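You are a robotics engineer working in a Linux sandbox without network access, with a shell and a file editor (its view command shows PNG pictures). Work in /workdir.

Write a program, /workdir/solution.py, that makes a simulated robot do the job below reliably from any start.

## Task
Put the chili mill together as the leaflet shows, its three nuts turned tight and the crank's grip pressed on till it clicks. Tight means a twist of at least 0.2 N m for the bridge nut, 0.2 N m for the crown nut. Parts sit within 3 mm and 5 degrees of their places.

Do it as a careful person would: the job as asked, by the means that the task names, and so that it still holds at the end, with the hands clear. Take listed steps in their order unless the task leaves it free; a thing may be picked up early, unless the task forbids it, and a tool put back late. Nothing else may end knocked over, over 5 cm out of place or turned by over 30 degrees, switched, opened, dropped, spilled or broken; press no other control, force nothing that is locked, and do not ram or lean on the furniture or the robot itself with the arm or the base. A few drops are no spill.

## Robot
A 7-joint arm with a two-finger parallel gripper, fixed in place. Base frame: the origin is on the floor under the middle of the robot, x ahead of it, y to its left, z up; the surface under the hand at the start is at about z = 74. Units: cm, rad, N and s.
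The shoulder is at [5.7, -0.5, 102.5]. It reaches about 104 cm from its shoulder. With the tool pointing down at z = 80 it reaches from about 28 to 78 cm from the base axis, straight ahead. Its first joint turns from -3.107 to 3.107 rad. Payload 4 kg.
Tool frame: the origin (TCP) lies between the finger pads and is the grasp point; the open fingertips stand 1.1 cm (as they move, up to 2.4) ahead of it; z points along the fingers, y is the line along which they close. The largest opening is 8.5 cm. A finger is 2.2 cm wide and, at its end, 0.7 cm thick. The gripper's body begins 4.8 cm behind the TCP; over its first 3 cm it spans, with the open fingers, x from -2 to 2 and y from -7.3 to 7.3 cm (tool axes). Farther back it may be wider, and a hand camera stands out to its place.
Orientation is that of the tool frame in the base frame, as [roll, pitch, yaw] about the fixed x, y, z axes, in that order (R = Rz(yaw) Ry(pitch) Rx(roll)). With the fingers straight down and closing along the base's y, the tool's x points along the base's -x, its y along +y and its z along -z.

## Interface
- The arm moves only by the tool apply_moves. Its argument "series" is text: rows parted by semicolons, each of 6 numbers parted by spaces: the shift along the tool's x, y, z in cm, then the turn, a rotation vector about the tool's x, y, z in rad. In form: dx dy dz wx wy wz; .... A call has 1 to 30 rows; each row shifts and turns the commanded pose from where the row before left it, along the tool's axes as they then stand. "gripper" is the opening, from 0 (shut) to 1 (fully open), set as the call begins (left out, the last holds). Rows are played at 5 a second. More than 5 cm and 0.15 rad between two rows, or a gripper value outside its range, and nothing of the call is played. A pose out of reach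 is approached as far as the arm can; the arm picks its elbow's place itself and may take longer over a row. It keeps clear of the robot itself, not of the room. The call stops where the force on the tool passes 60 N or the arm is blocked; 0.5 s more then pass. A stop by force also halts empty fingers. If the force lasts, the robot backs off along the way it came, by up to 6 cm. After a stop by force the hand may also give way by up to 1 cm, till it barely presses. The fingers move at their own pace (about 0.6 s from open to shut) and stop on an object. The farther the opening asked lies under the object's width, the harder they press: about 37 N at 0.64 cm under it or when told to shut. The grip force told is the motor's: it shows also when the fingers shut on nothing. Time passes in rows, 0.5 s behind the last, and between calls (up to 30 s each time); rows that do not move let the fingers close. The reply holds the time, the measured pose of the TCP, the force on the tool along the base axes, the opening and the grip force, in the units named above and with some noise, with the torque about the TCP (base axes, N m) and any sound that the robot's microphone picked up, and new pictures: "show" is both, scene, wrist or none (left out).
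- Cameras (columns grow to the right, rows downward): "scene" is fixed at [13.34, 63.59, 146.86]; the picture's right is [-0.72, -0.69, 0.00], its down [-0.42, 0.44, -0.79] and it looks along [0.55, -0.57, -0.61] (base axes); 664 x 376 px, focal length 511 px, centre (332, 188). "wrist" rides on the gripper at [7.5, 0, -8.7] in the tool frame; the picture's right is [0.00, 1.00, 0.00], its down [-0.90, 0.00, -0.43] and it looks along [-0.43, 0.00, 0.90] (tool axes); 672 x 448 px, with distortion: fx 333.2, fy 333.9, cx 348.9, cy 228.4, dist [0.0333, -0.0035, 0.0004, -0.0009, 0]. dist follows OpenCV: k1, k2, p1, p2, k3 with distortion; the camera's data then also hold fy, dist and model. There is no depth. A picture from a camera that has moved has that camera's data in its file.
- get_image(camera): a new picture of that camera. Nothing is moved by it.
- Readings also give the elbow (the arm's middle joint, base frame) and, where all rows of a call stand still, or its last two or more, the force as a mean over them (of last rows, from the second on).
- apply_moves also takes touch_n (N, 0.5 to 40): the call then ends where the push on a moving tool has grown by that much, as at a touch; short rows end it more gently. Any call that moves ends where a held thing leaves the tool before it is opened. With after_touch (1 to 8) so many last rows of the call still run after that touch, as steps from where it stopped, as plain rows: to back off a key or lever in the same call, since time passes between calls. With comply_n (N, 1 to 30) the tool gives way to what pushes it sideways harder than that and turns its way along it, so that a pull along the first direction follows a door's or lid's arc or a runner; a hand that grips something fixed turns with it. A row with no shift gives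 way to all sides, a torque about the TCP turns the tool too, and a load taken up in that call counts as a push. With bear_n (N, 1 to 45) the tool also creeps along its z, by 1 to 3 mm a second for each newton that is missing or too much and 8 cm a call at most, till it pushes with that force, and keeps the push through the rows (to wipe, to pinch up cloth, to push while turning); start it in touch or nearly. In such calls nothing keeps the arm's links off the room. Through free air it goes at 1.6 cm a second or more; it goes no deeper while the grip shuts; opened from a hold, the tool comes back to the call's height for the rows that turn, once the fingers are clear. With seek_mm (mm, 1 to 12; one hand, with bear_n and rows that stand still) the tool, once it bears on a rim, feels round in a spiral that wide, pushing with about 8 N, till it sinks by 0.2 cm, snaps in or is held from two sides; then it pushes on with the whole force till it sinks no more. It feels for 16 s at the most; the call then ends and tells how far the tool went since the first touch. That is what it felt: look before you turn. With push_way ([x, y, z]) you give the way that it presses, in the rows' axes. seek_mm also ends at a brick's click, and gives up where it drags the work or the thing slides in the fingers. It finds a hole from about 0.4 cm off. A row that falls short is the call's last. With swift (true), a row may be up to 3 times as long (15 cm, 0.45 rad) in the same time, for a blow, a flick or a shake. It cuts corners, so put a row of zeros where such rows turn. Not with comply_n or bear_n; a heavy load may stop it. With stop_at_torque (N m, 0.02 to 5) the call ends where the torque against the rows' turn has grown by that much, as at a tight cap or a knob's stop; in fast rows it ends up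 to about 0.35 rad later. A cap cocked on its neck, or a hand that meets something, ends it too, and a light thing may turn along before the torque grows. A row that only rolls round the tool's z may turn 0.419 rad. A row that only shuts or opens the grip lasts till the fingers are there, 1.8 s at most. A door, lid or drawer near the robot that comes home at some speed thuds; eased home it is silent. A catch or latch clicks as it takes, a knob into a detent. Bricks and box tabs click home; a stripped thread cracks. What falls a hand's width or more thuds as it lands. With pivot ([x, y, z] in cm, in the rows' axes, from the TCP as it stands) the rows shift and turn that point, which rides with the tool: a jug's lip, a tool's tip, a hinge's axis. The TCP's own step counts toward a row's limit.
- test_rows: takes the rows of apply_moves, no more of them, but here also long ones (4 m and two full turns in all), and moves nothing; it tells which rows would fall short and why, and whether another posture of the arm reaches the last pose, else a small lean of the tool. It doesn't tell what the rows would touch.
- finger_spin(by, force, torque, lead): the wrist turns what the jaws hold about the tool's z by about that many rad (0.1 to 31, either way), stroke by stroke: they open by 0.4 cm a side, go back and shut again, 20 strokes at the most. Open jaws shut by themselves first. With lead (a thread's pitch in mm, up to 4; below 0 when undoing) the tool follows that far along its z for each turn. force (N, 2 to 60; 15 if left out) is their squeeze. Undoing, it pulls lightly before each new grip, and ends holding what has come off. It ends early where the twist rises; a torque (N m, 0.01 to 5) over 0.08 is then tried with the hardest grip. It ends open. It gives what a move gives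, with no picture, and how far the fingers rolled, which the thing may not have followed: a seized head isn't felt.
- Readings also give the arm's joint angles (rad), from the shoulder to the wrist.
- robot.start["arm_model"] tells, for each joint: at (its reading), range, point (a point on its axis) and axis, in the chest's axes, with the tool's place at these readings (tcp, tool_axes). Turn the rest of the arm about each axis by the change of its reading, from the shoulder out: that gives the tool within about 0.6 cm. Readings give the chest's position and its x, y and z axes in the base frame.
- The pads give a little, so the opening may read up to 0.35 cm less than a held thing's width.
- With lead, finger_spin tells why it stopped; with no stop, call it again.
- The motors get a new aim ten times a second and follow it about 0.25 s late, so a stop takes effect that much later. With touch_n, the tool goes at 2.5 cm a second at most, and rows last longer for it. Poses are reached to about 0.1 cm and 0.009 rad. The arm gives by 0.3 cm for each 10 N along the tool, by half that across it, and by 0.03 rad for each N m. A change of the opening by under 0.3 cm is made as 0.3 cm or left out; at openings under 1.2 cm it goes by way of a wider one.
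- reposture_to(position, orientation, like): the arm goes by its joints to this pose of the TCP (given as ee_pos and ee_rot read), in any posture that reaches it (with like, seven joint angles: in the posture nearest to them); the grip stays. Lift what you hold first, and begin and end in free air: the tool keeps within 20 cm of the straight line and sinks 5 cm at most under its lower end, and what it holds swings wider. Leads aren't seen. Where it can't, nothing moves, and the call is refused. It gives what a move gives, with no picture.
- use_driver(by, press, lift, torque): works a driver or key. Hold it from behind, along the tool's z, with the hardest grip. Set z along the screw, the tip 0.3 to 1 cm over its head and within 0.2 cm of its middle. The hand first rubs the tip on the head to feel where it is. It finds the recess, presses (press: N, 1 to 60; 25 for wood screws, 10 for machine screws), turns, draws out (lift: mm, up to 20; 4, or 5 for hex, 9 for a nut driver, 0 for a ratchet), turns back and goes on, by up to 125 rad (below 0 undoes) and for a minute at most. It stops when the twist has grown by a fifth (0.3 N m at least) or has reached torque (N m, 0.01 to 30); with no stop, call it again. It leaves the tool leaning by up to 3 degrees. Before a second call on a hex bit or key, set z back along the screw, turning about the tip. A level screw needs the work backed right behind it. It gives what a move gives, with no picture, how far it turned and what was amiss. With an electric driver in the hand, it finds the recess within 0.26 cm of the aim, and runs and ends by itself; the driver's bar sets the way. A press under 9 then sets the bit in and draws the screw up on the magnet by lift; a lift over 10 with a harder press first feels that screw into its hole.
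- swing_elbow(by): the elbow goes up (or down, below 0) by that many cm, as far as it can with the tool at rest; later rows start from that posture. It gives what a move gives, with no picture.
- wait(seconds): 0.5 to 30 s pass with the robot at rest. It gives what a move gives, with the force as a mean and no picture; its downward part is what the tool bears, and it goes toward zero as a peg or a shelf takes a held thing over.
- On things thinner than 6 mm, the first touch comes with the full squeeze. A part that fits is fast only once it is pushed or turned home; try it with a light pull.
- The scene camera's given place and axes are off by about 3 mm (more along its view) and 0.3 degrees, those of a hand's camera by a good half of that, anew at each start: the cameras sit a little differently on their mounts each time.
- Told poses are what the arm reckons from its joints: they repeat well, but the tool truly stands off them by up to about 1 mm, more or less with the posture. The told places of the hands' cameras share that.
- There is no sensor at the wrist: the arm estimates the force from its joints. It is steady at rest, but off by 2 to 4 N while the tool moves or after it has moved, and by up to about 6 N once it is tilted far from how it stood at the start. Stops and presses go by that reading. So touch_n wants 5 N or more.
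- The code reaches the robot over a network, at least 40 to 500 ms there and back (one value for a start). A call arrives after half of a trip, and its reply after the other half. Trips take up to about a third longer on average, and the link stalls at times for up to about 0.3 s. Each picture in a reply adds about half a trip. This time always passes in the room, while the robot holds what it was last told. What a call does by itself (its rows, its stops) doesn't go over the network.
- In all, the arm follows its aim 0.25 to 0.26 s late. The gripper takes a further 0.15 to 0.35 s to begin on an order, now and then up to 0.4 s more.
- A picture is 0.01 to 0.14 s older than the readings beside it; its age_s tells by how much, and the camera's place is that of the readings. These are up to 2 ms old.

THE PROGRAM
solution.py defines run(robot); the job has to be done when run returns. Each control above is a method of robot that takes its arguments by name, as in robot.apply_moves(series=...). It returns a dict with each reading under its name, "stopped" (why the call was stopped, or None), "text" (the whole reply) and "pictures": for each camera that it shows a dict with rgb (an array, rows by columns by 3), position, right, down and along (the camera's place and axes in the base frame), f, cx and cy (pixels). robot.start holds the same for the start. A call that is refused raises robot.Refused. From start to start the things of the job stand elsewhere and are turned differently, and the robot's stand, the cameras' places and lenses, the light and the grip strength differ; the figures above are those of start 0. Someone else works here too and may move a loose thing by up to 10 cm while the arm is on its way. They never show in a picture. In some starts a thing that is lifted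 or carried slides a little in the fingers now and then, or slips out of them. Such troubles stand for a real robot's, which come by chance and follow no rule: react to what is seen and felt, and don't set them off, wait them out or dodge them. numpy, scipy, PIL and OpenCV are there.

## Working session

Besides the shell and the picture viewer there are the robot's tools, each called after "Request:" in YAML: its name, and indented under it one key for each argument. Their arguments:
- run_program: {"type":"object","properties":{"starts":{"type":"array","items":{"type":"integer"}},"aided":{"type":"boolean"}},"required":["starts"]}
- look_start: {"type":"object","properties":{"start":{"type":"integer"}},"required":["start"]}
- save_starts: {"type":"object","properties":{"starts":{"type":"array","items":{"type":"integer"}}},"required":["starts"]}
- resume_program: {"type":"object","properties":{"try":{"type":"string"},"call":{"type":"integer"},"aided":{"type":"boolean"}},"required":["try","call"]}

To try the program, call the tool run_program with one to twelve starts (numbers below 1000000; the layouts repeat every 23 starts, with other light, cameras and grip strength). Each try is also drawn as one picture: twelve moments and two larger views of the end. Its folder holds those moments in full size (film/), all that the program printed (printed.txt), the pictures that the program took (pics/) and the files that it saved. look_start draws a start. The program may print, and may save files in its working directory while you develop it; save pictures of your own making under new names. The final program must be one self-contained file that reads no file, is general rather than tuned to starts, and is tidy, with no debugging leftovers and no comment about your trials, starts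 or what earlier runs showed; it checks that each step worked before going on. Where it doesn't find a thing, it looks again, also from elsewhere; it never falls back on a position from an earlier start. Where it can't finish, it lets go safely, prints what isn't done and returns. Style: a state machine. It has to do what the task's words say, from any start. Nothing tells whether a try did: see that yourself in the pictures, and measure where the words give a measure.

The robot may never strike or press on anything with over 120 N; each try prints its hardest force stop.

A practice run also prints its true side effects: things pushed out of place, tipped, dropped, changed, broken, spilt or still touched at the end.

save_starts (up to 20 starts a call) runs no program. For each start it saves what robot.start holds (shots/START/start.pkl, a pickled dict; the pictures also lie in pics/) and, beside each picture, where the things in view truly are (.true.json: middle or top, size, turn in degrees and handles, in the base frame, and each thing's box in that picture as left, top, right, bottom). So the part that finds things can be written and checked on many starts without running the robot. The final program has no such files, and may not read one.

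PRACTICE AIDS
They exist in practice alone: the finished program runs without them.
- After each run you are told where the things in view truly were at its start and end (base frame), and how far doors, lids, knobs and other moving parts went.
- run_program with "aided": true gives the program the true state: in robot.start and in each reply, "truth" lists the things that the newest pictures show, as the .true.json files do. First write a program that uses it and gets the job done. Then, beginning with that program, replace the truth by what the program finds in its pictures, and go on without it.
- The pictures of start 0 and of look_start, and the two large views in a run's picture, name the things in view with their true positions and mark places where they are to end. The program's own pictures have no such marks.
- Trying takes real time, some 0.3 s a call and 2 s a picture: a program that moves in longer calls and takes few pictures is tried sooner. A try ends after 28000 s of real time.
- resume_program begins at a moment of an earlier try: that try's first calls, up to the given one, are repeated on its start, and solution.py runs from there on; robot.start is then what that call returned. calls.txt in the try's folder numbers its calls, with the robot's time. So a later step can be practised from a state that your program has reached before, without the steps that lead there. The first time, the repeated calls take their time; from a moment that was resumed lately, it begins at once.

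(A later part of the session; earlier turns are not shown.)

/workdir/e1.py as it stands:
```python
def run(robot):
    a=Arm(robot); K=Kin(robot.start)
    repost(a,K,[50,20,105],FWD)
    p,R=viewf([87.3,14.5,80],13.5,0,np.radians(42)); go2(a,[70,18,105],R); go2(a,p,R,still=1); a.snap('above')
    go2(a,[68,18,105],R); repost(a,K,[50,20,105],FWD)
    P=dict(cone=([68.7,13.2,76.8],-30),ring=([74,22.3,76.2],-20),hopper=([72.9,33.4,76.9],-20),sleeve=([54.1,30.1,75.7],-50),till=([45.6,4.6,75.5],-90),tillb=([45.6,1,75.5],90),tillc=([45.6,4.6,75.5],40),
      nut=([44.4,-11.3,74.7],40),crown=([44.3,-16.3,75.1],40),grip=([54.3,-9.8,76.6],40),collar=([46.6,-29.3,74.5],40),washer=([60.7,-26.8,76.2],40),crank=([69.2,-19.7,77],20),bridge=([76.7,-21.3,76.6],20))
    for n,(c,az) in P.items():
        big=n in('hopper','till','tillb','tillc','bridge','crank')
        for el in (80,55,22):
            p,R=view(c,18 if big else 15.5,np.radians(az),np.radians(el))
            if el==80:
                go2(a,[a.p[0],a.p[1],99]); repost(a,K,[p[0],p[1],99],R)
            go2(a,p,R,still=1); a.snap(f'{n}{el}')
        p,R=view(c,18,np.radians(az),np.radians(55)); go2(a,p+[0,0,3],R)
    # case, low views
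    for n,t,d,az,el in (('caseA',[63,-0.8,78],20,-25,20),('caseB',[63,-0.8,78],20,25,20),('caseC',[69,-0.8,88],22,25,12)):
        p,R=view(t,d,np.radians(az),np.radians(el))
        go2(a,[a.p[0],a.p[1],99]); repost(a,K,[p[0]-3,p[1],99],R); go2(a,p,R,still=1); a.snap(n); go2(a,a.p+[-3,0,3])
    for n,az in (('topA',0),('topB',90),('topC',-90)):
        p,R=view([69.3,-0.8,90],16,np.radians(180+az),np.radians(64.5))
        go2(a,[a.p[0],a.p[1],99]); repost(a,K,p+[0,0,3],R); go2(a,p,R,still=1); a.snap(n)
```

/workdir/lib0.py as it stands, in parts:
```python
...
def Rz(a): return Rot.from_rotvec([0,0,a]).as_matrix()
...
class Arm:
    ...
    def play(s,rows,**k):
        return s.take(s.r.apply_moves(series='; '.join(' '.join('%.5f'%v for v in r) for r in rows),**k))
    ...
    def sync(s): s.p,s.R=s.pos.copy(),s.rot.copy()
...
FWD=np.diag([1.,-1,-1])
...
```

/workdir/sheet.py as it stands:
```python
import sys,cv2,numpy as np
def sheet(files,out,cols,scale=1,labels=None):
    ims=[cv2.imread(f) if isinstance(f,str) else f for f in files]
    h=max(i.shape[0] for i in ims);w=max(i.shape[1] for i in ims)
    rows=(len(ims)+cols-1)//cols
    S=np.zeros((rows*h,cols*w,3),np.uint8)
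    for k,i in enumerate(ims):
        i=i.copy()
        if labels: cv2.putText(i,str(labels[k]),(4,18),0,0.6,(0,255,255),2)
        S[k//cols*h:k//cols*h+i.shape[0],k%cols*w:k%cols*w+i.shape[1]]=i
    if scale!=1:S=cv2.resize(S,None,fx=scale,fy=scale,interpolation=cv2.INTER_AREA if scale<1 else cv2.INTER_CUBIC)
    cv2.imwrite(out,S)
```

```bash
cd /workdir; cat >> lib0.py <<'E'
def wrap(a): return (a+np.pi)%(2*np.pi)-np.pi
def split(p,R):
    z=R[:,2]; ax=np.cross([0,0,-1.],z); s=np.linalg.norm(ax)
    sw=ax/s*np.arctan2(s,-z[2]) if s>1e-9 else np.zeros(3)
    x=Rot.from_rotvec(-sw).apply(R[:,0]); az=np.arctan2(p[1],p[0]-6)
    return sw,az+wrap(np.arctan2(x[1],x[0])-az)
def fly(a,p,R=None,step=4.5,**k):
    p=np.array(p,float); R=a.R if R is None else R
    s0,y0=split(a.p,a.R); s1,y1=split(p,R)
    n=int(max(1,np.ceil(np.linalg.norm(p-a.p)/step),np.ceil((np.linalg.norm(s1-s0)+abs(y1-y0))/0.14)))
    rows=[];pc,Rc=a.p,a.R
    for i in range(1,n+1):
        t=i/n; pn=a.p+(p-a.p)*t; Rn=Rot.from_rotvec(s0+(s1-s0)*t).as_matrix()@Rz(y0+(y1-y0)*t)@FWD
        rows.append(np.r_[Rc.T@(pn-pc),Rot.from_matrix(Rc.T@Rn).as_rotvec()]); pc,Rc=pn,Rn
    rows+=[np.zeros(6)]*k.pop('still',0)
    while rows:
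        rep=a.play(rows[:30],**k); rows=rows[30:]
        if rep['stopped']: break
    a.p,a.R=p,R
    if rep['stopped'] or np.linalg.norm(a.pos-a.p)>0.6:
        print('SHORT',p,a.pos,rep['stopped'],rep['joint angles']); a.sync()
    return rep
E
sed -i 's/repost(a,K,\[p\[0\],p\[1\],99\],R)/fly(a,[p[0],p[1],99],R)/; s/repost(a,K,\[p\[0\]-3,p\[1\],99\],R)/fly(a,[p[0]-3,p[1],99],R)/; s/repost(a,K,p+\[0,0,3\],R)/fly(a,p+[0,0,3],R)/' e1.py; sed -i 's/^    p,R=viewf(\[87.3.*$//; s/^    go2(a,\[68,18,105\],R).*$//' e1.py; cat lib0.py e1.py > solution.py
python3 - <<'E'
import cv2,pickle
d=pickle.load(open('runs/006_start0/above.pkl','rb'));im=d['pic']['rgb'][:,:,::-1]
cv2.imwrite('v/a.png',cv2.resize(cv2.convertScaleAbs(im,alpha=1.6),None,fx=2,fy=2,interpolation=cv2.INTER_CUBIC))
E
```

```text
(no output)
```

Request:
run_program:
  starts: [0]

```text
start 0: the program ran to its end; ended at 230 s after 156 calls; force stops 0; side effects: none; picture: runs/007_start0/film.png
truly, at the start (base frame, cm): mill case middle [67.2, -0.8, 84.3], turned -90.0 degrees; spice till middle [45.6, 4.6, 75.5], turned 1.0 degrees; cone burr middle [68.7, 13.2, 76.8], turned -90.0 degrees; ring burr middle [74.0, 22.3, 76.2], turned 62.0 degrees; spacer sleeve middle [54.1, 30.1, 75.7], turned -58.0 degrees; mill hopper middle [72.9, 33.4, 76.9], turned -98.0 degrees; mill bridge middle [76.7, -21.3, 76.6], turned -90.0 degrees; thrust washer middle [60.7, -26.8, 76.2], turned -90.0 degrees; setting collar middle [46.6, -29.3, 74.5], turned 47.0 degrees; mill crank middle [69.2, -19.7, 77.0], turned -90.0 degrees; bridge nut middle [44.4, -11.3, 74.7], turned 30.0 degrees; bridge nut middle [58.0, -16.3, 75.9], turned 87.0 degrees; crown nut middle [44.3, -16.3, 75.1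], turned 166.0 degrees; crank grip middle [54.3, -9.8, 76.6], turned -146.0 degrees
truly, at the end (base frame, cm): mill case middle [67.2, -0.8, 84.3], turned -90.0 degrees; spice till middle [45.6, 4.6, 75.5], turned 1.0 degrees; cone burr middle [68.7, 13.2, 76.8], turned -90.0 degrees; ring burr middle [74.0, 22.3, 76.2], turned 62.0 degrees; spacer sleeve middle [54.1, 30.1, 75.7], turned -58.0 degrees; mill hopper middle [72.9, 33.4, 76.9], turned -98.0 degrees; mill bridge middle [76.7, -21.3, 76.6], turned -90.0 degrees; thrust washer middle [60.7, -26.8, 76.2], turned -90.0 degrees; setting collar middle [46.6, -29.3, 74.5], turned 47.0 degrees; mill crank middle [69.2, -19.7, 77.0], turned -90.0 degrees; bridge nut middle [44.4, -11.3, 74.7], turned 30.0 degrees; bridge nut middle [58.0, -16.3, 75.9], turned 87.0 degrees; crown nut middle [44.3, -16.3, 75.1], turned 166.0 degrees; crank grip middle [54.1, -9.5, 76.6], turned 122.0 degrees; mill board middle [65.2, -0.8, 75.2], turned -90.0 degrees; leaflet middle [92.3, 30.9, 87.3], turned -90.0 degrees
oint angles: [0.525, 1.255, -0.307, 0.04, 0.435, 1.737, 2.29]
elbow: [40.81, 19.5, 115.69]
out of reach, approached as far as the arm can: row 2 (row 2: joint 4 at its end (1 is at the shoulder); short by 1.0 cm and 0.0 rad)
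joints allow a turn about the tool's z of: [5.236, -0.698]
chest position: [0.0, -0.01, 102.47]
chest axes: [[1.0, 0.0, 0.0], [0.0, 1.0, 0.0], [0.0, 0.0, 1.0]]
SHORT [41.58003942  1.22685256 80.84495587] [41.93  1.6  81.23] time_s: 91.2
ee_pos: [41.93, 1.6, 81.23]
ee_rot: [-3.138, 0.637, -2.444]
ft_force: [1.4, 2.1, 0.7]
torque: [-0.45, 0.28, -0.02]
width: 8.51
finger_force: 0.0
joint angles: [-0.489, 0.588, -0.065, 2.531, -2.005, 0.595, -0.005]
elbow: [26.4, -11.38, 137.51]
out of reach, approached as far as the arm can: row 5 (row 5: joint 4 at its end (1 is at the shoulder); short by 0.8 cm and 0.105 rad)
joints allow a turn about the tool's z of: [4.014, -3.142]
chest position: [0.0, -0.01, 102.47]
chest axes: [[1.0, 0.0, 0.0], [0.0, 1.0, 0.0], [0.0, 0.0, 1.0]]
SHORT [ 70.84627553 -19.10080471  99.        ] [ 66.96 -22.13  99.02] None [-0.325, 1.169, -0.143, 0.058, 0.208, 2.025, -2.332]
SHORT [ 70.84627553 -19.10080471  84.28268507] [ 68.6  -20.69  92.36] time_s: 155.3
ee_pos: [68.6, -20.69, 92.36]
ee_rot: [3.116, -0.18, -2.721]
ft_force: [-0.8, 2.0, 0.0]
torque: [-0.6, -0.22, 0.01]
width: 8.51
finger_force: 0.0
joint angles: [-0.279, 1.283, -0.309, 0.03, 0.408, 1.983, -2.419]
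elbow: [44.6, -11.68, 114.62]
out of reach, approached as far as the arm can: row 2 (row 2: joint 4 at its end (1 is at the shoulder); short by 0.9 cm and 0.017 rad)
joints allow a turn about the tool's z of: [0.524, -5.411]
chest position: [0.0, -0.01, 102.47]
chest axes: [[1.0, 0.0, 0.0], [0.0, 1.0, 0.0], [0.0, 0.0, 1.0]]
SHORT [ 78.34627553 -20.70080471  99.        ] [ 71.48 -20.38  99.01] None [-0.311, 1.173, -0.288, 0.047, 0.279, 1.909, -2.501]
SHORT [ 78.34627553 -20.70080471  83.88268507] [ 71.56 -20.27  98.43] time_s: 167.9
ee_pos: [71.56, -20.27, 98.43]
ee_rot: [-3.133, 0.003, -2.796]
ft_force: [0.0, 1.5, 0.6]
torque: [-0.43, -0.16, 0.2]
width: 8.51
finger_force: 0.1
joint angles: [-0.307, 1.176, -0.284, 0.059, 0.283, 1.901, -2.506]
elbow: [42.8, -12.2, 118.8]
out of reach, approached as far as the arm can: row 1 (row 1: joint 4 at its end (1 is at the shoulder); short by 3.6 cm and 0.07 rad)
joints allow a turn about the tool's z of: [0.524, -5.411]
chest position: [0.0, -0.01, 102.47]
chest axes: [[1.0, 0.0, 0.0], [0.0, 1.0, 0.0], [0.0, 0.0, 1.0]]
```

View /workdir/v/a.png

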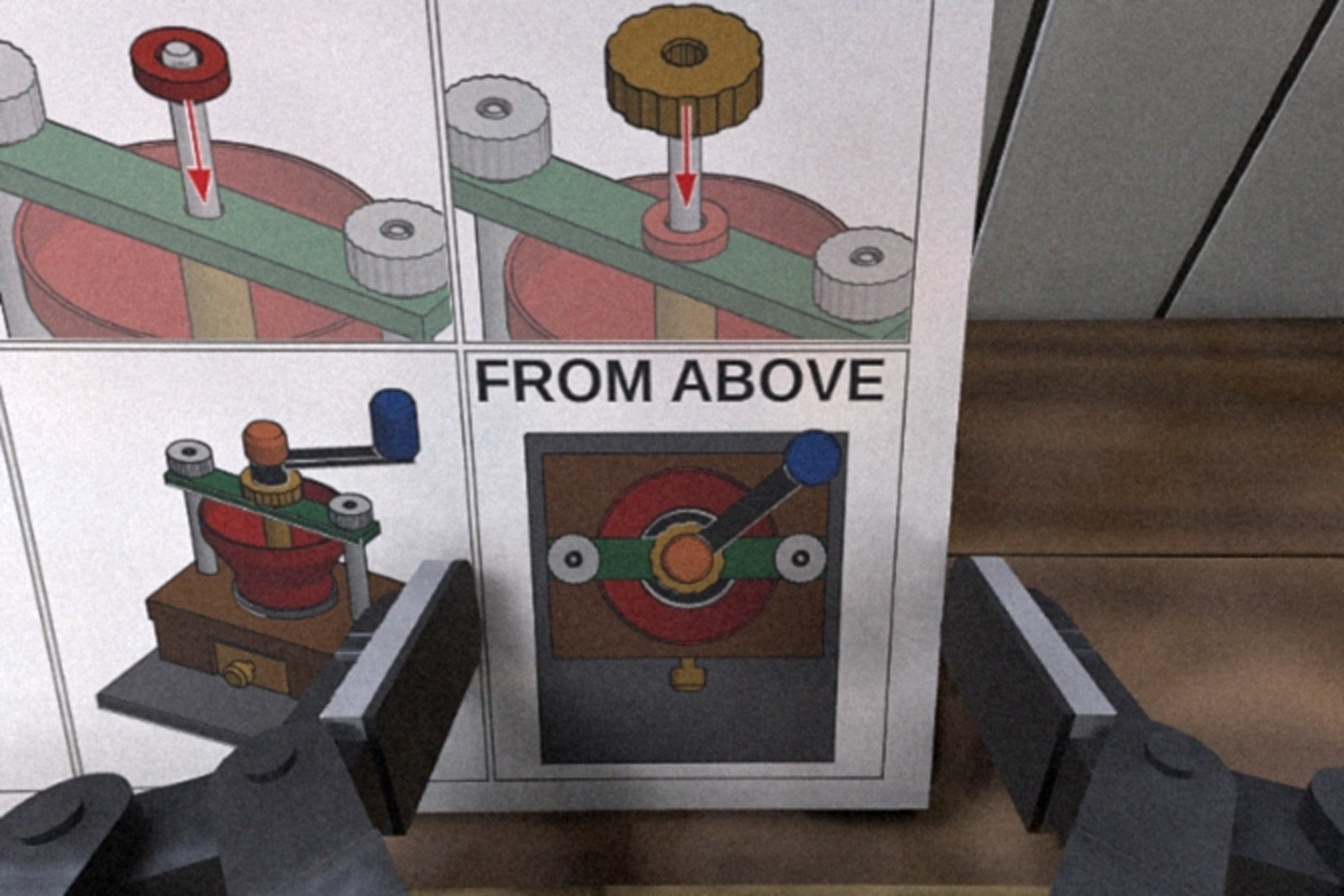

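```bash
cd /workdir; python3 - <<'E'
import cv2,pickle,numpy as np
from sheet import *
H=cv2.getPerspectiveTransform(np.float32([[526,433],[848,433],[834,763],[541,763]]),np.float32([[-7.8,17.9],[7.8,17.9],[7.8,0],[-7.8,0]]))
P=cv2.perspectiveTransform(np.float32([[[687,558],[812,458],[574,558],[800,558],[542,453],[833,453],[825,657],[552,657],[688,692]]]),H)[0];print(P.round(2),np.degrees(np.arctan2(*(P[1]-P[0])[::-1])))
def ld(n,h=90,s=2):
    d=pickle.load(open(f'runs/007_start0/{n}.pkl','rb'));im=d['pic']['rgb'][::-1,::-1,::-1]
    cy,cx=448-228,672-349
    return cv2.resize(im[cy-h:cy+h,cx-h:cx+h],None,fx=s,fy=s,interpolation=cv2.INTER_CUBIC)
L=[f'{n}{e}' for n in 'cone ring sleeve nut crown grip collar washer'.split() for e in (80,55,22)]
sheet([ld(n,66,2.5) for n in L],'v/a.png',6,1,L)
L=[f'{n}{e}' for n in 'hopper till tillb tillc crank bridge'.split() for e in (80,55,22)]
def ld2(n):
    d=pickle.load(open(f'runs/007_start0/{n}.pkl','rb'));im=d['pic']['rgb'][::-1,::-1,::-1]
    return im[110:350,160:490].copy()
sheet([ld2(n) for n in L],'v/b.png',6,1,L)
E
```

```text
[[-1.000e-02  1.151e+01]
 [ 6.100e+00  1.666e+01]
 [-5.680e+00  1.151e+01]
 [ 5.660e+00  1.151e+01]
 [-7.060e+00  1.691e+01]
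 [ 7.110e+00  1.691e+01]
 [ 7.100e+00  6.120e+00]
 [-6.980e+00  6.120e+00]
 [ 3.000e-02  4.140e+00]] 40.12271
```

View /workdir/v/a.png

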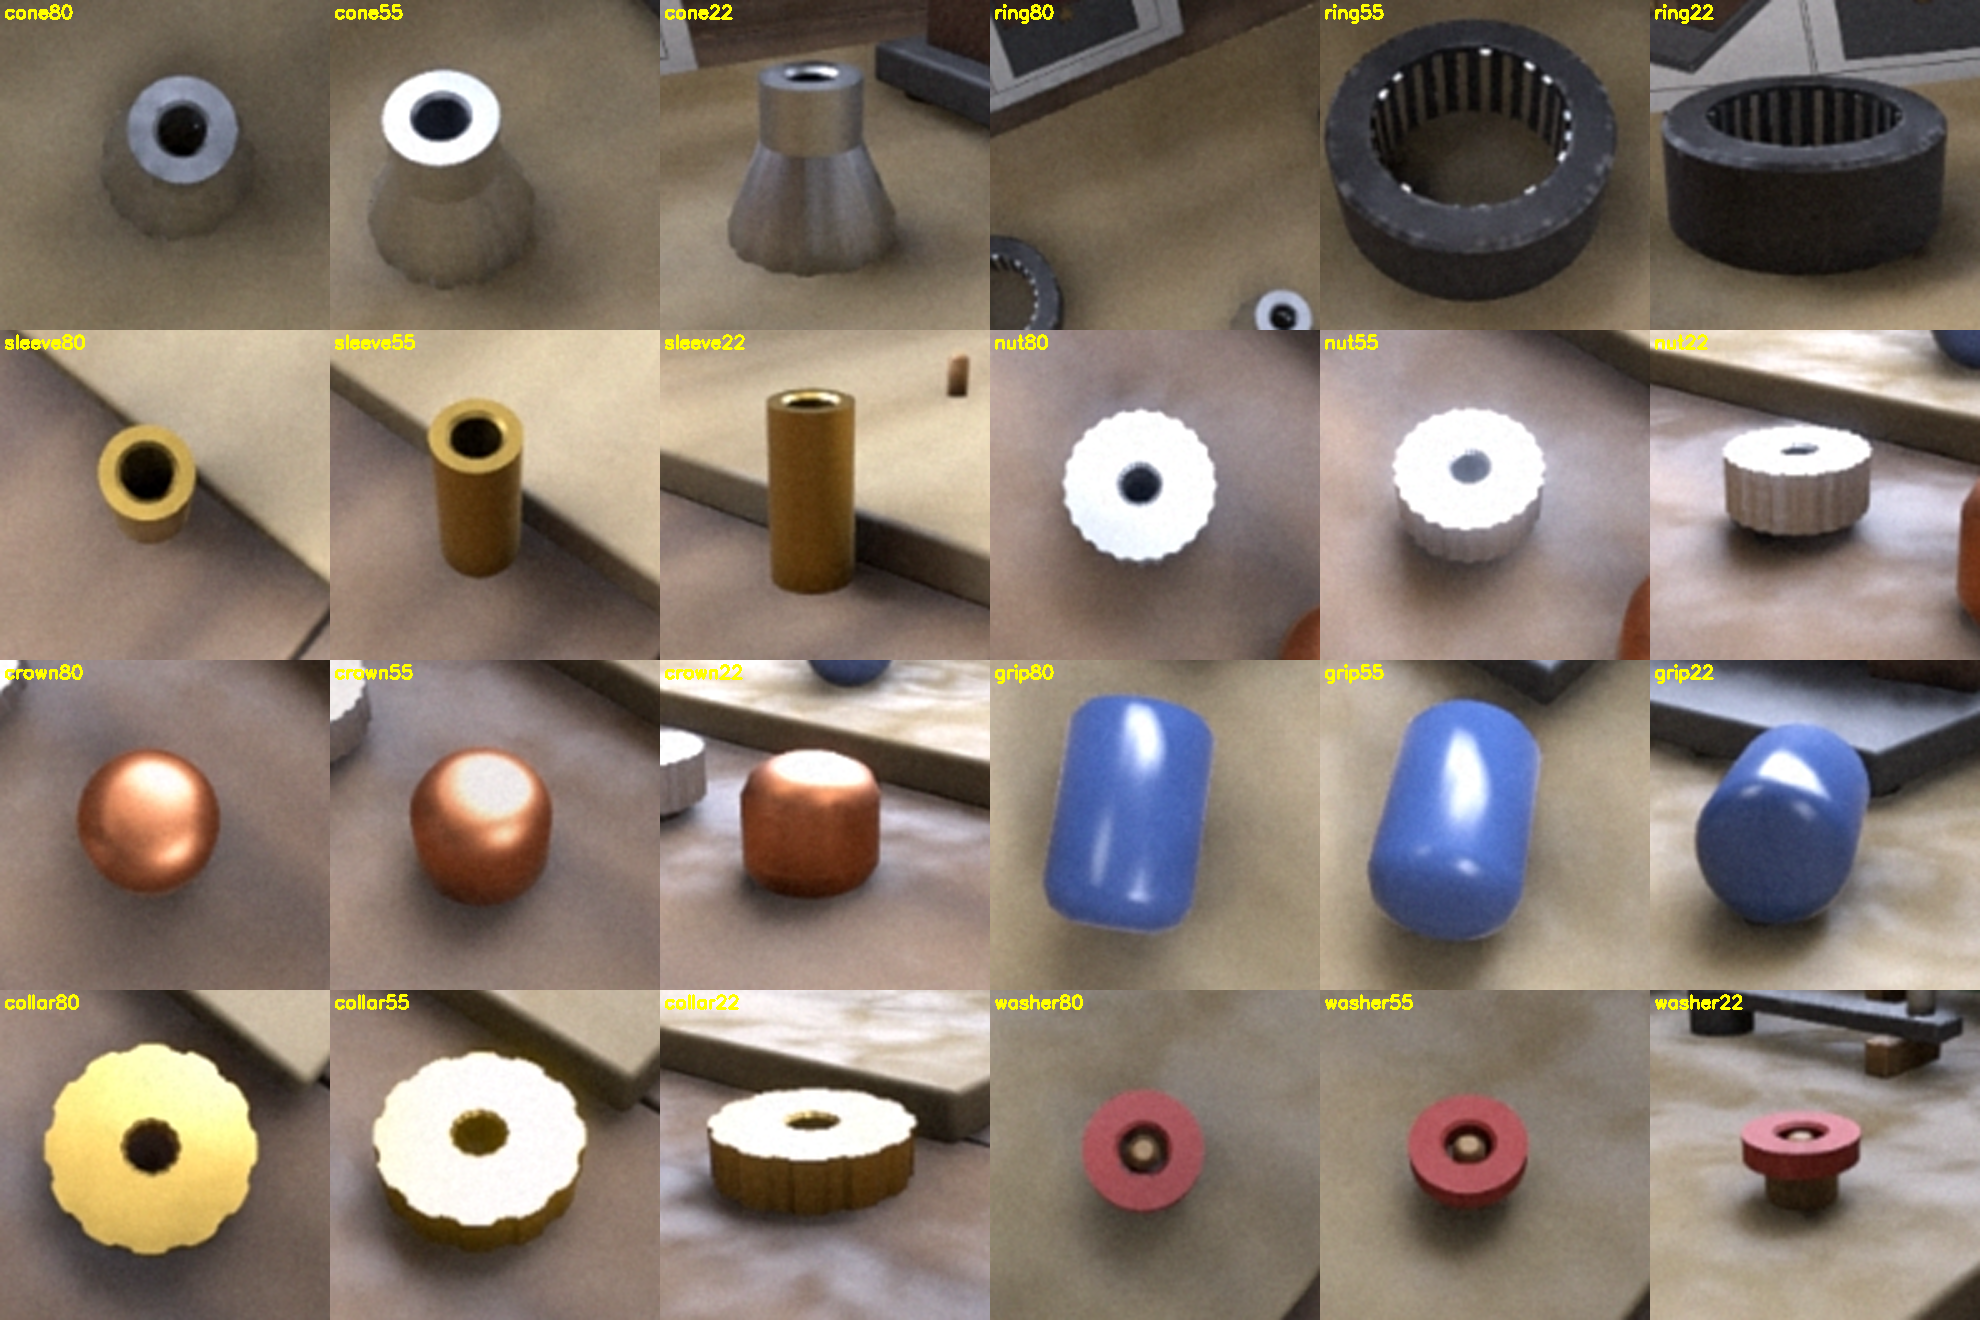

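View /workdir/v/b.png

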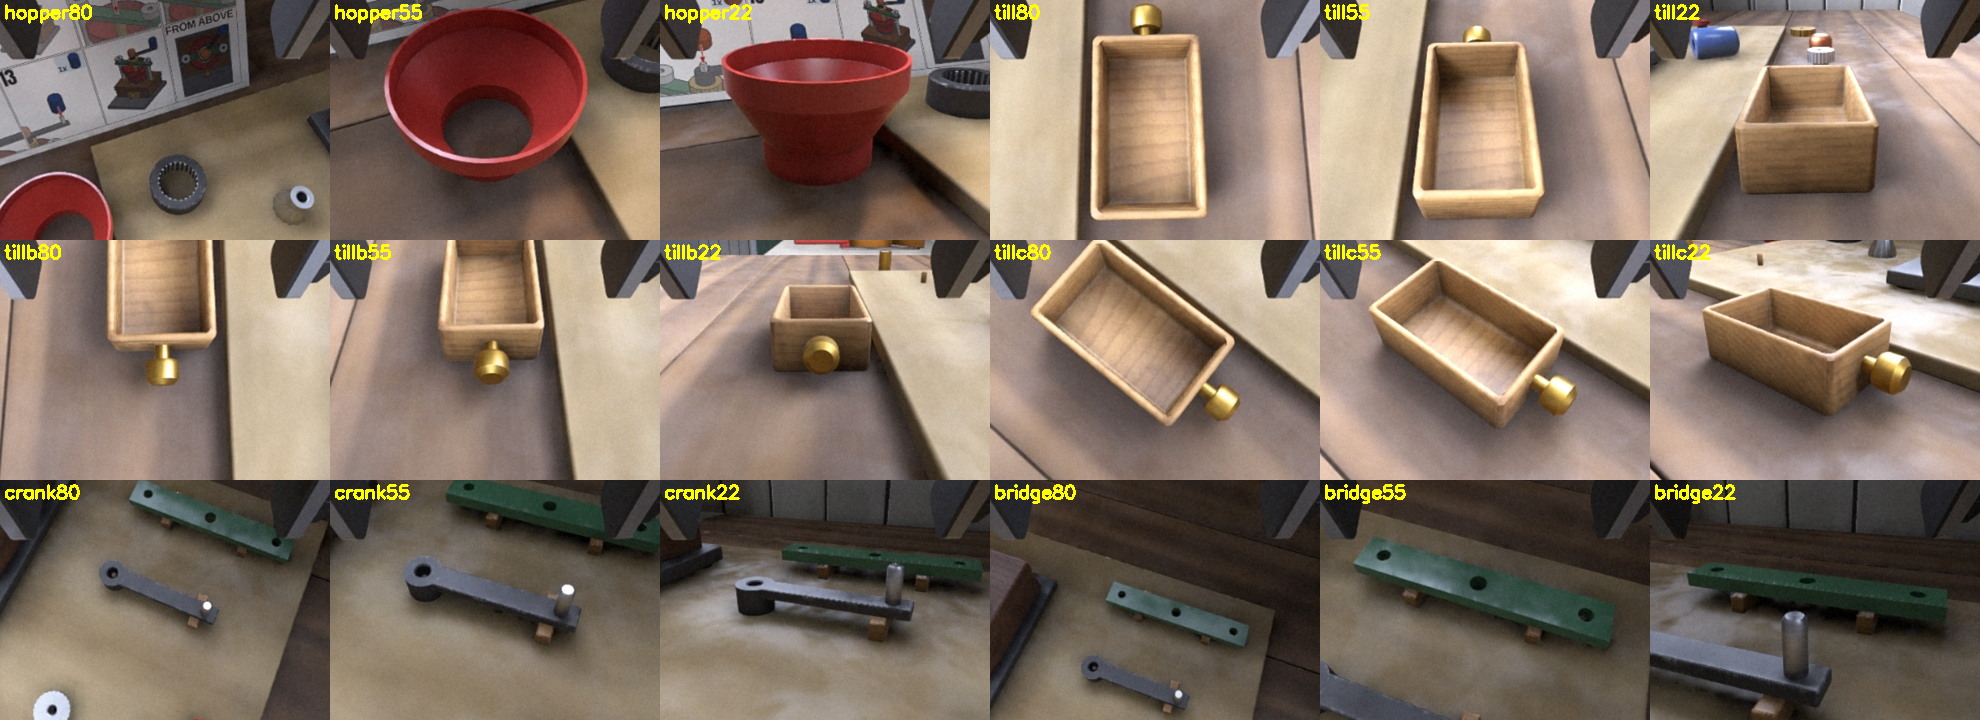

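```bash
cd /workdir
python3 - <<'E'
import cv2,pickle,numpy as np
from sheet import *
def ld2(n):
    d=pickle.load(open(f'runs/007_start0/{n}.pkl','rb'));im=d['pic']['rgb'][::-1,::-1,::-1]
    return im.copy()
L='caseA caseB caseC topA topB topC'.split()
sheet([ld2(n) for n in L],'v/b.png',3,1,L)
E
```

```text
(no output)
```

View /workdir/v/b.png

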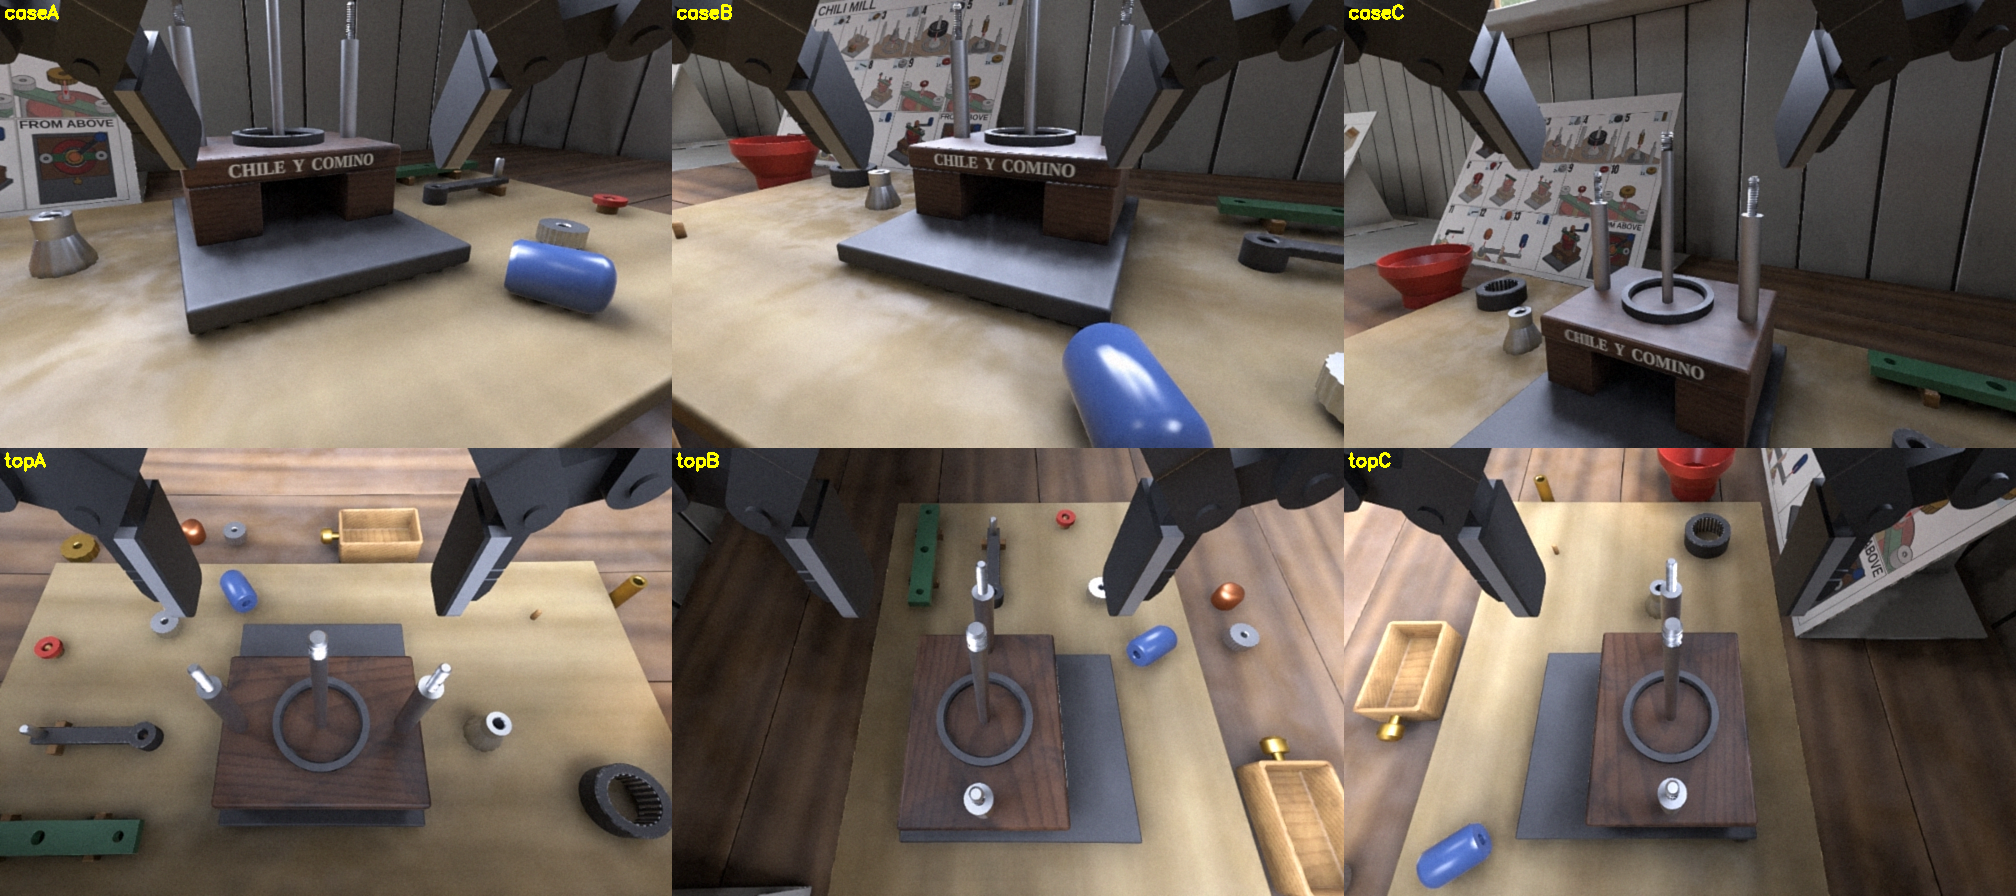

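```bash
cd /workdir; mkdir -p src
cat > src/a_geom.py <<'E'
import base64
import itertools
import zlib

import cv2
import numpy as np
from scipy.spatial.transform import Rotation

UP = np.array([0.0, 0.0, 1.0])
HAND_DOWN = np.diag([1.0, -1.0, -1.0])


# ---------------------------------------------------------------- poses

def unit(v):
    v = np.asarray(v, float)
    return v / (np.linalg.norm(v, axis=-1, keepdims=True) + 1e-12)


def norm(v):
    return float(np.linalg.norm(v))


def wrap(angle):
    return (angle + np.pi) % (2 * np.pi) - np.pi


def turn(vector):
    return cv2.Rodrigues(np.asarray(vector, float))[0]


def turn_vector(rotation):
    return Rotation.from_matrix(rotation).as_rotvec()


def about_z(angle):
    return turn([0, 0, angle])


def swing(a, b):
    """The shortest rotation that takes direction a to direction b."""
    axis = np.cross(a, b)
    if norm(axis) < 1e-9:
        return np.eye(3) if np.dot(a, b) > 0 else turn(np.pi * unit(np.cross(a, [0.6, 0.8, 0.01])))
    return turn(unit(axis) * np.arctan2(norm(axis), np.dot(a, b)))


def angle_between(a, b):
    return float(np.arctan2(norm(np.cross(a, b)), np.dot(a, b)))


class Pose:
    """A rigid placement: pose @ other chains placements, pose(points) carries points."""

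    def __init__(self, t=(0, 0, 0), R=None):
        self.t = np.array(t, float)
        self.R = np.eye(3) if R is None else np.array(R, float)

    def __call__(self, points):
        return np.asarray(points, float) @ self.R.T + self.t

    def __matmul__(self, other):
        return Pose(self(other.t), self.R @ other.R)

    def local(self, points):
        return (np.asarray(points, float) - self.t) @ self.R

    def inverse(self):
        return Pose(-self.t @ self.R, self.R.T)

    def shifted(self, shift):
        return Pose(self.t + shift, self.R)

    def nudged(self, step):
        return Pose(self.t + step[:3], turn(step[3:]) @ self.R)

    def step_from(self, other):
        return np.r_[self.t - other.t, turn_vector(self.R @ other.R.T)]

    @property
    def axis(self):
        return self.R[:, 2]

    @property
    def yaw(self):
        return float(np.arctan2(self.R[1, 0], self.R[0, 0]))


# ---------------------------------------------------------------- solids

def circle(count):
    angles = (np.arange(count) + 0.5) * 2 * np.pi / count
    return np.c_[np.cos(angles), np.sin(angles), np.zeros(count)]


class Box:
    def __init__(self, x, y, z, label=None):
        self.low, self.high = np.array([x, y, z], float).T
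        self.middle, self.half = (self.low + self.high) / 2, (self.high - self.low) / 2
        self.label = label
        self.corners = np.array(list(itertools.product(x, y, z)), float)
        self.pieces = [self.corners]
        points, tangents, faces = [], [], []
        for k in range(3):
            count = int(np.clip(self.half[k] / 0.15, 2, 30))
            i, j = np.eye(3)[(k + 1) % 3], np.eye(3)[(k + 2) % 3]
            for a, b, s in itertools.product((-1, 1), (-1, 1), (np.arange(count) + 0.5) * 2 / count - 1):
                points.append(self.middle + self.half * (a * i + b * j + 0.94 * s * np.eye(3)[k]))
                tangents.append(np.eye(3)[k])
                faces.append((a * i, b * j))
        self.points, self.tangents, self.faces = np.array(points), np.array(tangents), np.array(faces)

    def distance(self, points):
        q = np.abs(points - self.middle) - self.half
        outside = np.maximum(q, 0)
        deepest = np.maximum(np.maximum(q[..., 0], q[..., 1]), q[..., 2])
        return np.sqrt(np.einsum('...k,...k', outside, outside)) + np.minimum(deepest, 0)

    def edges(self, eye):
        facing = np.einsum('nfk,nk->nf', self.faces, eye - self.points) > 0
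        return self.points, self.tangents, facing.any(1)

    def surface(self, step):
        axes = [np.linspace(a, b, int(np.ceil((b - a) / step)) + 1) for a, b in zip(self.low, self.high)]
        grid = np.stack(np.meshgrid(*axes), -1).reshape(-1, 3)
        return grid[self.distance(grid) > -1e-6]


class Turned:
    """A solid of revolution; its outline (radius, height) runs counter-clockwise."""
    CELL = 0.02

    def __init__(self, outline, at=None, label=None):
        self.outline = np.array(outline, float)
        self.at, self.label = at or Pose(), label
        self.ends = np.roll(self.outline, -1, 0)
        along = unit(self.ends - self.outline)
        self.normals = np.c_[along[:, 1], -along[:, 0]]
        rings = [circle(32) * r + UP * z for r, z in self.outline]
        outward = np.flatnonzero(self.normals[:, 0] > 0.01)
        self.pieces = [self.at(np.r_[rings[i], rings[(i + 1) % len(rings)]]) for i in outward]
        self.corners = np.concatenate(self.pieces)
        points, tangents, faces, sharp = [], [], [], []
        for i, (r, z) in enumerate(self.outline):
            if r > 0:
                ring = circle(int(np.clip(r * 30, 16, 72)))
                pair = self.normals[[i - 1, i]]
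                points.append(ring * r + UP * z)
                tangents.append(np.cross(UP, ring))
                faces.append(np.stack([ring * a + UP * b for a, b in pair], 1))
                sharp.append(np.full(len(ring), pair[0] @ pair[1] < 0.5))
        self.points, self.tangents, self.faces, self.sharp = map(np.concatenate, (points, tangents, faces, sharp))
        lengths = np.linalg.norm(self.ends - self.outline, axis=1)
        counts = np.where((np.abs(self.normals[:, 0]) > 0.3) & (self.outline[:, 0] + self.ends[:, 0] > 0),
                          np.clip(np.round(lengths / 0.2), 1, 16), 0).astype(int)
        self.side = np.repeat(np.arange(len(counts)), counts)
        share = np.concatenate([(np.arange(n) + 0.5) / max(n, 1) for n in counts])[:, None]
        self.side_points = self.outline[self.side] * (1 - share) + self.ends[self.side] * share
        self.field = None

    def _build_field(self):
        self.origin = np.array([0.0, self.outline[:, 1].min() - 1])
        shape = np.ceil((self.outline.max(0) + 1 - self.origin) / self.CELL).astype(int)
        grid = np.stack(np.meshgrid(*map(np.arange, shape), indexing='ij'), -1) * self.CELL + self.origin
        nearest, inside = np.full(shape, np.inf), np.zeros(shape, bool)
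        for a, b in zip(self.outline, self.ends):
            if a[0] > 0 or b[0] > 0:
                share = np.clip((grid - a) @ (b - a) / ((b - a) @ (b - a)), 0, 1)
                nearest = np.minimum(nearest, np.linalg.norm(grid - a - share[..., None] * (b - a), axis=-1))
            if a[1] != b[1]:
                level = (grid[..., 1] - a[1]) / (b[1] - a[1])
                spans = (a[1] > grid[..., 1]) != (b[1] > grid[..., 1])
                inside ^= spans & (grid[..., 0] < a[0] + level * (b[0] - a[0]))
        self.field = np.where(inside, -nearest, nearest)

    def distance(self, points):
        if self.field is None:
            self._build_field()
        p = self.at.local(points)
        r, z = np.hypot(p[..., 0], p[..., 1]) / self.CELL, (p[..., 2] - self.origin[1]) / self.CELL
        i, j = np.minimum(r, self.field.shape[0] - 1), np.clip(z, 0, self.field.shape[1] - 1)
        return self.field[(i + 0.5).astype(int), (j + 0.5).astype(int)] + np.hypot(r - i, z - j) * self.CELL

    def edges(self, eye):
        eye = self.at.local(eye)
        facing = np.einsum('nfk,nk->nf', self.faces, eye - self.points) > 0
        shown = np.where(self.sharp, facing.any(1), facing[:, 0] != facing[:, 1])
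        points, tangents, valid = [self.points], [self.tangents], [shown]
        (r, z), (nr, nz) = self.side_points.T, self.normals[self.side].T
        cosine = (nr * r + nz * (z - eye[2])) / (nr * np.hypot(eye[0], eye[1]) + 1e-9)
        for sign in (-1, 1):
            angle = np.arctan2(eye[1], eye[0]) + sign * np.arccos(np.clip(cosine, -1, 1))
            c, s = np.cos(angle), np.sin(angle)
            points.append(np.c_[r * c, r * s, z])
            tangents.append(np.c_[-nz * c, -nz * s, nr])
            valid.append((np.abs(cosine) < 1) & (nr > 0))
        return self.at(np.concatenate(points)), np.concatenate(tangents) @ self.at.R.T, np.concatenate(valid)

    def surface(self, step):
        rings = []
        for a, b in zip(self.outline, self.ends):
            if a[0] > 0 or b[0] > 0:
                for r, z in np.linspace(a, b, int(np.ceil(norm(b - a) / step)), endpoint=False):
                    rings.append(circle(max(1, int(np.ceil(2 * np.pi * r / step)))) * r + UP * z)
        return self.at(np.concatenate(rings))


def rod(radius, low, high, x=0.0, y=0.0, label=None):
    return Turned([(0, low), (radius, low), (radius, high), (0, high)], Pose((x, y, 0)), label)


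def tube(inner, outer, low, high, label=None):
    return Turned([(inner, low), (outer, low), (outer, high), (inner, high)], label=label)


class Shape:
    """A union of solids. Bores (x, y, z, radius, facing up or down) are holes that only show as rims."""
    SIGHT = np.r_[0.12, 0.25, 0.4, 0.6, 0.85, np.arange(1.2, 16, 0.45)]

    def __init__(self, solids, bores=()):
        self.solids, self.bores = solids, bores
        self.corners = np.concatenate([s.corners for s in solids])
        self.middle = (self.corners.min(0) + self.corners.max(0)) / 2
        self.reach = float(np.linalg.norm(self.corners - self.middle, axis=1).max())
        self._surfaces = {}

    def distance(self, points):
        return np.min([s.distance(points) for s in self.solids], axis=0)

    def surface(self, step=0.4):
        if step not in self._surfaces:
            points = np.concatenate([s.surface(step) for s in self.solids])
            self._surfaces[step] = points[self.distance(points) > -0.05]
        return self._surfaces[step]

    def all_edges(self, eye):
        found = [s.edges(eye) for s in self.solids]
        ring = circle(20)
        for x, y, z, radius, up in self.bores:
            found.append((ring * radius + (x, y, z), np.cross(UP, ring), np.full(20, (eye[2] - z) * up > 0)))
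        return map(np.concatenate, zip(*found))

    def hides(self, points, eye):
        """Which of the points (in this shape's frame) it hides from the eye."""
        rays = unit(eye - points)
        offset = self.middle - points
        nearest = np.einsum('nk,nk->n', offset, rays)
        near = np.einsum('nk,nk->n', offset, offset) - nearest ** 2 < self.reach ** 2
        start = np.maximum(nearest[near] - self.reach, 0)
        steps = start[:, None] + self.SIGHT[self.SIGHT < 2 * self.reach + 0.5]
        hidden = np.zeros(len(points), bool)
        hidden[near] = (self.distance(points[near, None] + steps[..., None] * rays[near, None]) < -0.025).any(1)
        return hidden


class Body:
    """A shape at a place."""

    def __init__(self, shape, pose):
        self.shape, self.pose = shape, pose

    @property
    def middle(self):
        return self.pose(self.shape.middle)

    def distance(self, points):
        return self.shape.distance(self.pose.local(points))

    def hides(self, points, eye):
        return self.shape.hides(self.pose.local(points), self.pose.local(eye))
E
cat > dev.py <<'E'
"development helpers"
import pickle,glob,json,sys,time
from sheet import sheet
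for _f in sorted(glob.glob('/workdir/src/*.py')): exec(compile(open(_f).read(),_f,'exec'))
np.set_printoptions(precision=3,suppress=True,linewidth=170)
E
cat > measure.py <<'E'
from dev import *
from scipy.optimize import least_squares
class V:
    def __init__(s,f):
        d=pickle.load(open(f,'rb')); p=d['pic']; s.rgb=p['rgb']; s.tool=Pose(d['pos'],d['rot'])
        R=np.c_[p['right'],p['down'],p['along']]; u,_,vt=np.linalg.svd(R); s.told=Pose(p['position'],u@vt); s.cam=s.told
        s.p=p; s.img=cv2.GaussianBlur(np.log(s.rgb.astype(np.float32)+25),(0,0),0.7); s.off=np.zeros(3)
    def proj(s,P,cam=None):
        c=(cam or s.cam).local(P); x=c[...,0]/c[...,2]; y=c[...,1]/c[...,2]; k1,k2,p1,p2,_=s.p['dist']; r=x*x+y*y; g=1+k1*r+k2*r*r
        return np.stack([(x*g+2*p1*x*y+p2*(r+2*x*x))*s.p['f']+s.p['cx'],(y*g+p1*(r+2*y*y)+2*p2*x*y)*s.p['fy']+s.p['cy']],-1)
def search(v,uv,n,w):
    d=np.arange(-w-1,w+1.01,0.5); t=n[:,::-1]*[1,-1]
    prof=0
    for k in (-1.2,0,1.2):
        m=(uv[:,None]+n[:,None]*d[None,:,None]+k*t[:,None]).astype(np.float32); prof=prof+cv2.remap(v.img,m[...,0],m[...,1],cv2.INTER_LINEAR)/3
    g=np.linalg.norm(prof[:,2:]-prof[:,:-2],axis=2); d=d[1:-1]
    pk=(g[:,1:-1]>=g[:,:-2])&(g[:,1:-1]>g[:,2:]); sc=np.where(pk,g[:,1:-1]*np.exp(-0.5*(d[1:-1]/(0.6*w))**2),0)
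    i=sc.argmax(1)+1; r=np.arange(len(g)); a,b,c=g[r,i-1],g[r,i],g[r,i+1]
    return d[i]+0.25*(a-c)/np.minimum(a-2*b+c,-1e-6),np.where(sc.max(1)>0,b,0)
FING=Shape([Box((-1.3,1.3),(4.1,7.5),(-8,1.3)),Box((-1.3,1.3),(-7.5,-4.1),(-8,1.3)),Box((-2,2),(-7.5,7.5),(-8,-3))])
def visible(v,shape,pose,fing=True):
    eye=pose.local(v.cam.t); P,T,ok=shape.all_edges(eye); idx=np.flatnonzero(ok); idx=idx[~shape.hides(P[idx],eye)]
    W=pose(P[idx]); uv=v.proj(W); k=(uv>6).all(1)&(uv<[666,442]).all(1)&(v.cam.local(W)[:,2]>3)
    if fing: k&=~Body(FING,v.tool).hides(W,v.cam.t)
    idx=idx[k]; uv=uv[k]; t=unit(v.proj(pose(P[idx]+0.01*T[idx]))-uv)
    return idx,uv,t[:,::-1]*[1,-1]
def draw(v,shape,pose,s=4,m=12,flip=True,fing=True):
    idx,uv,n=visible(v,shape,pose,fing); lo=np.maximum(uv.min(0)-m,0).astype(int); hi=np.minimum(uv.max(0)+m,[672,448]).astype(int)
    if s is None: s=330/max(hi-lo)
    im=cv2.resize(v.rgb[lo[1]:hi[1],lo[0]:hi[0],::-1],None,fx=s,fy=s,interpolation=cv2.INTER_CUBIC)
    for p in (uv-lo+0.5)*s-0.5: cv2.circle(im,tuple((p*16).astype(int)),14,(0,255,0),-1,cv2.LINE_AA,4)
    return im[::-1,::-1].copy() if flip else im
def fitshape(make,par,views,pose,free=(0,1,2),ws=(7,5,3,2,2),sig=0.3,voff=0.04,eye0=None):
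    "fits named shape parameters, pose and small per-view offsets"
    names=list(par); p0=np.array([par[k] for k in names],float); x=np.r_[p0,np.zeros(6+3*len(views))]; n=len(p0)
    mk=lambda x:(make(**dict(zip(names,x[:n]))),pose.nudged(x[n:n+6]))
    pw=np.r_[np.full(n,1/sig),[0.5 if i in free else 1e3 for i in range(3)],[1 if i in free else 1e4 for i in range(3,6)],np.full(3*len(views),3/voff)]
    x0=x.copy()
    for w in ws:
        sh,ps=mk(x); M=[]
        for j,v in enumerate(views):
            pj=ps.shifted(x[n+6+3*j:n+9+3*j]); idx,uv,nn=visible(v,sh,pj); d,g=search(v,uv,nn,w); M.append((idx,uv+nn*d[:,None],nn,np.clip((g-0.03)/0.12,0,1)))
        cnt=[len(next(iter(sh.all_edges(ps.local(v.cam.t))))) for v in views]
        def res(x):
            sh,ps=mk(x); out=[]
            for j,(v,(idx,q,nn,wt)) in enumerate(zip(views,M)):
                P=next(iter(sh.all_edges(ps.local(v.cam.t))))
                if len(P)!=cnt[j]: return None
                out.append(((v.proj(ps(P[idx])+x[n+6+3*j:n+9+3*j])-q)*nn).sum(1)*wt)
            return np.concatenate(out)
        r=res(x); J=[]
        for k in range(len(x)):
            for h in (1e-4,-1e-4):
                e=x.copy(); e[k]+=h; r2=res(e)
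                if r2 is not None: break
            J.append((r2-r)/h if r2 is not None else 0*r)
        J=np.array(J).T; dx=np.zeros(len(x))
        for it in range(8):
            wt=1/(1+((r+J@dx)/(0.25*w))**2)
            dx=-np.linalg.solve(J.T@(J*wt[:,None])+np.diag(pw**2),J.T@(wt*r)+pw**2*(x-x0))
        x=x+dx
    sh,ps=mk(x)
    print({k:round(float(a),3) for k,a in zip(names,x[:n])},'pose',ps.t,round(np.degrees(ps.yaw),1),'med',np.median(np.abs(r)).round(2),'offs',np.abs(x[n+6:]).max().round(3))
    return sh,ps,[ps.shifted(x[n+6+3*j:n+9+3*j]) for j in range(len(views))]
E
cat > m1.py <<'E'
from measure import *
# hand-eye from feature matches on all pictures of the run
fs=sorted(glob.glob('runs/007_start0/*.pkl')); VS={f.split('/')[-1][:-4]:V(f) for f in fs}
def case(W=7.8,F=11.5,B=6.4,p0=0.2,p1=1.2,w=7.1,d=5.4,t0=4.6,t1=6.0,bw=6.7,bd=5.0,sw=2.9,si=2.7,so=3.2,sh=0.7,sr=0.42,sz=18.3,px=5.65,pr=0.7,pz=13.6,tr=0.3,tz=16):
    return Shape([Box((-W,W),(-F,B),(p0,p1)),Box((-w,w),(-d,d),(t0,t1)),Box((-bw,-sw),(-bd,bd),(p1,t0)),Box((sw,bw),(-bd,bd),(p1,t0)),Box((-bw+.1,bw-.1),(4,bd-.05),(p1-.1,t0+.1)),tube(si,so,t1,t1+sh),rod(sr,t1,sz)]+[s for x in(-px,px) for s in (rod(pr,t1,pz,x),rod(tr,pz,tz,x))])
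import inspect
def dflt(f): return {k:p.default for k,p in inspect.signature(f).parameters.items()}
if __name__=='__main__':
    vs=[VS[k] for k in 'caseA caseB caseC topA topB topC'.split()]
    pose=Pose([69.75,-0.8,75.2],about_z(-np.pi/2))
    sheet([draw(v,case(),pose,1.7) for v in vs],'v/a.png',3)
E
python3 m1.py
```

```text
(no output)
```

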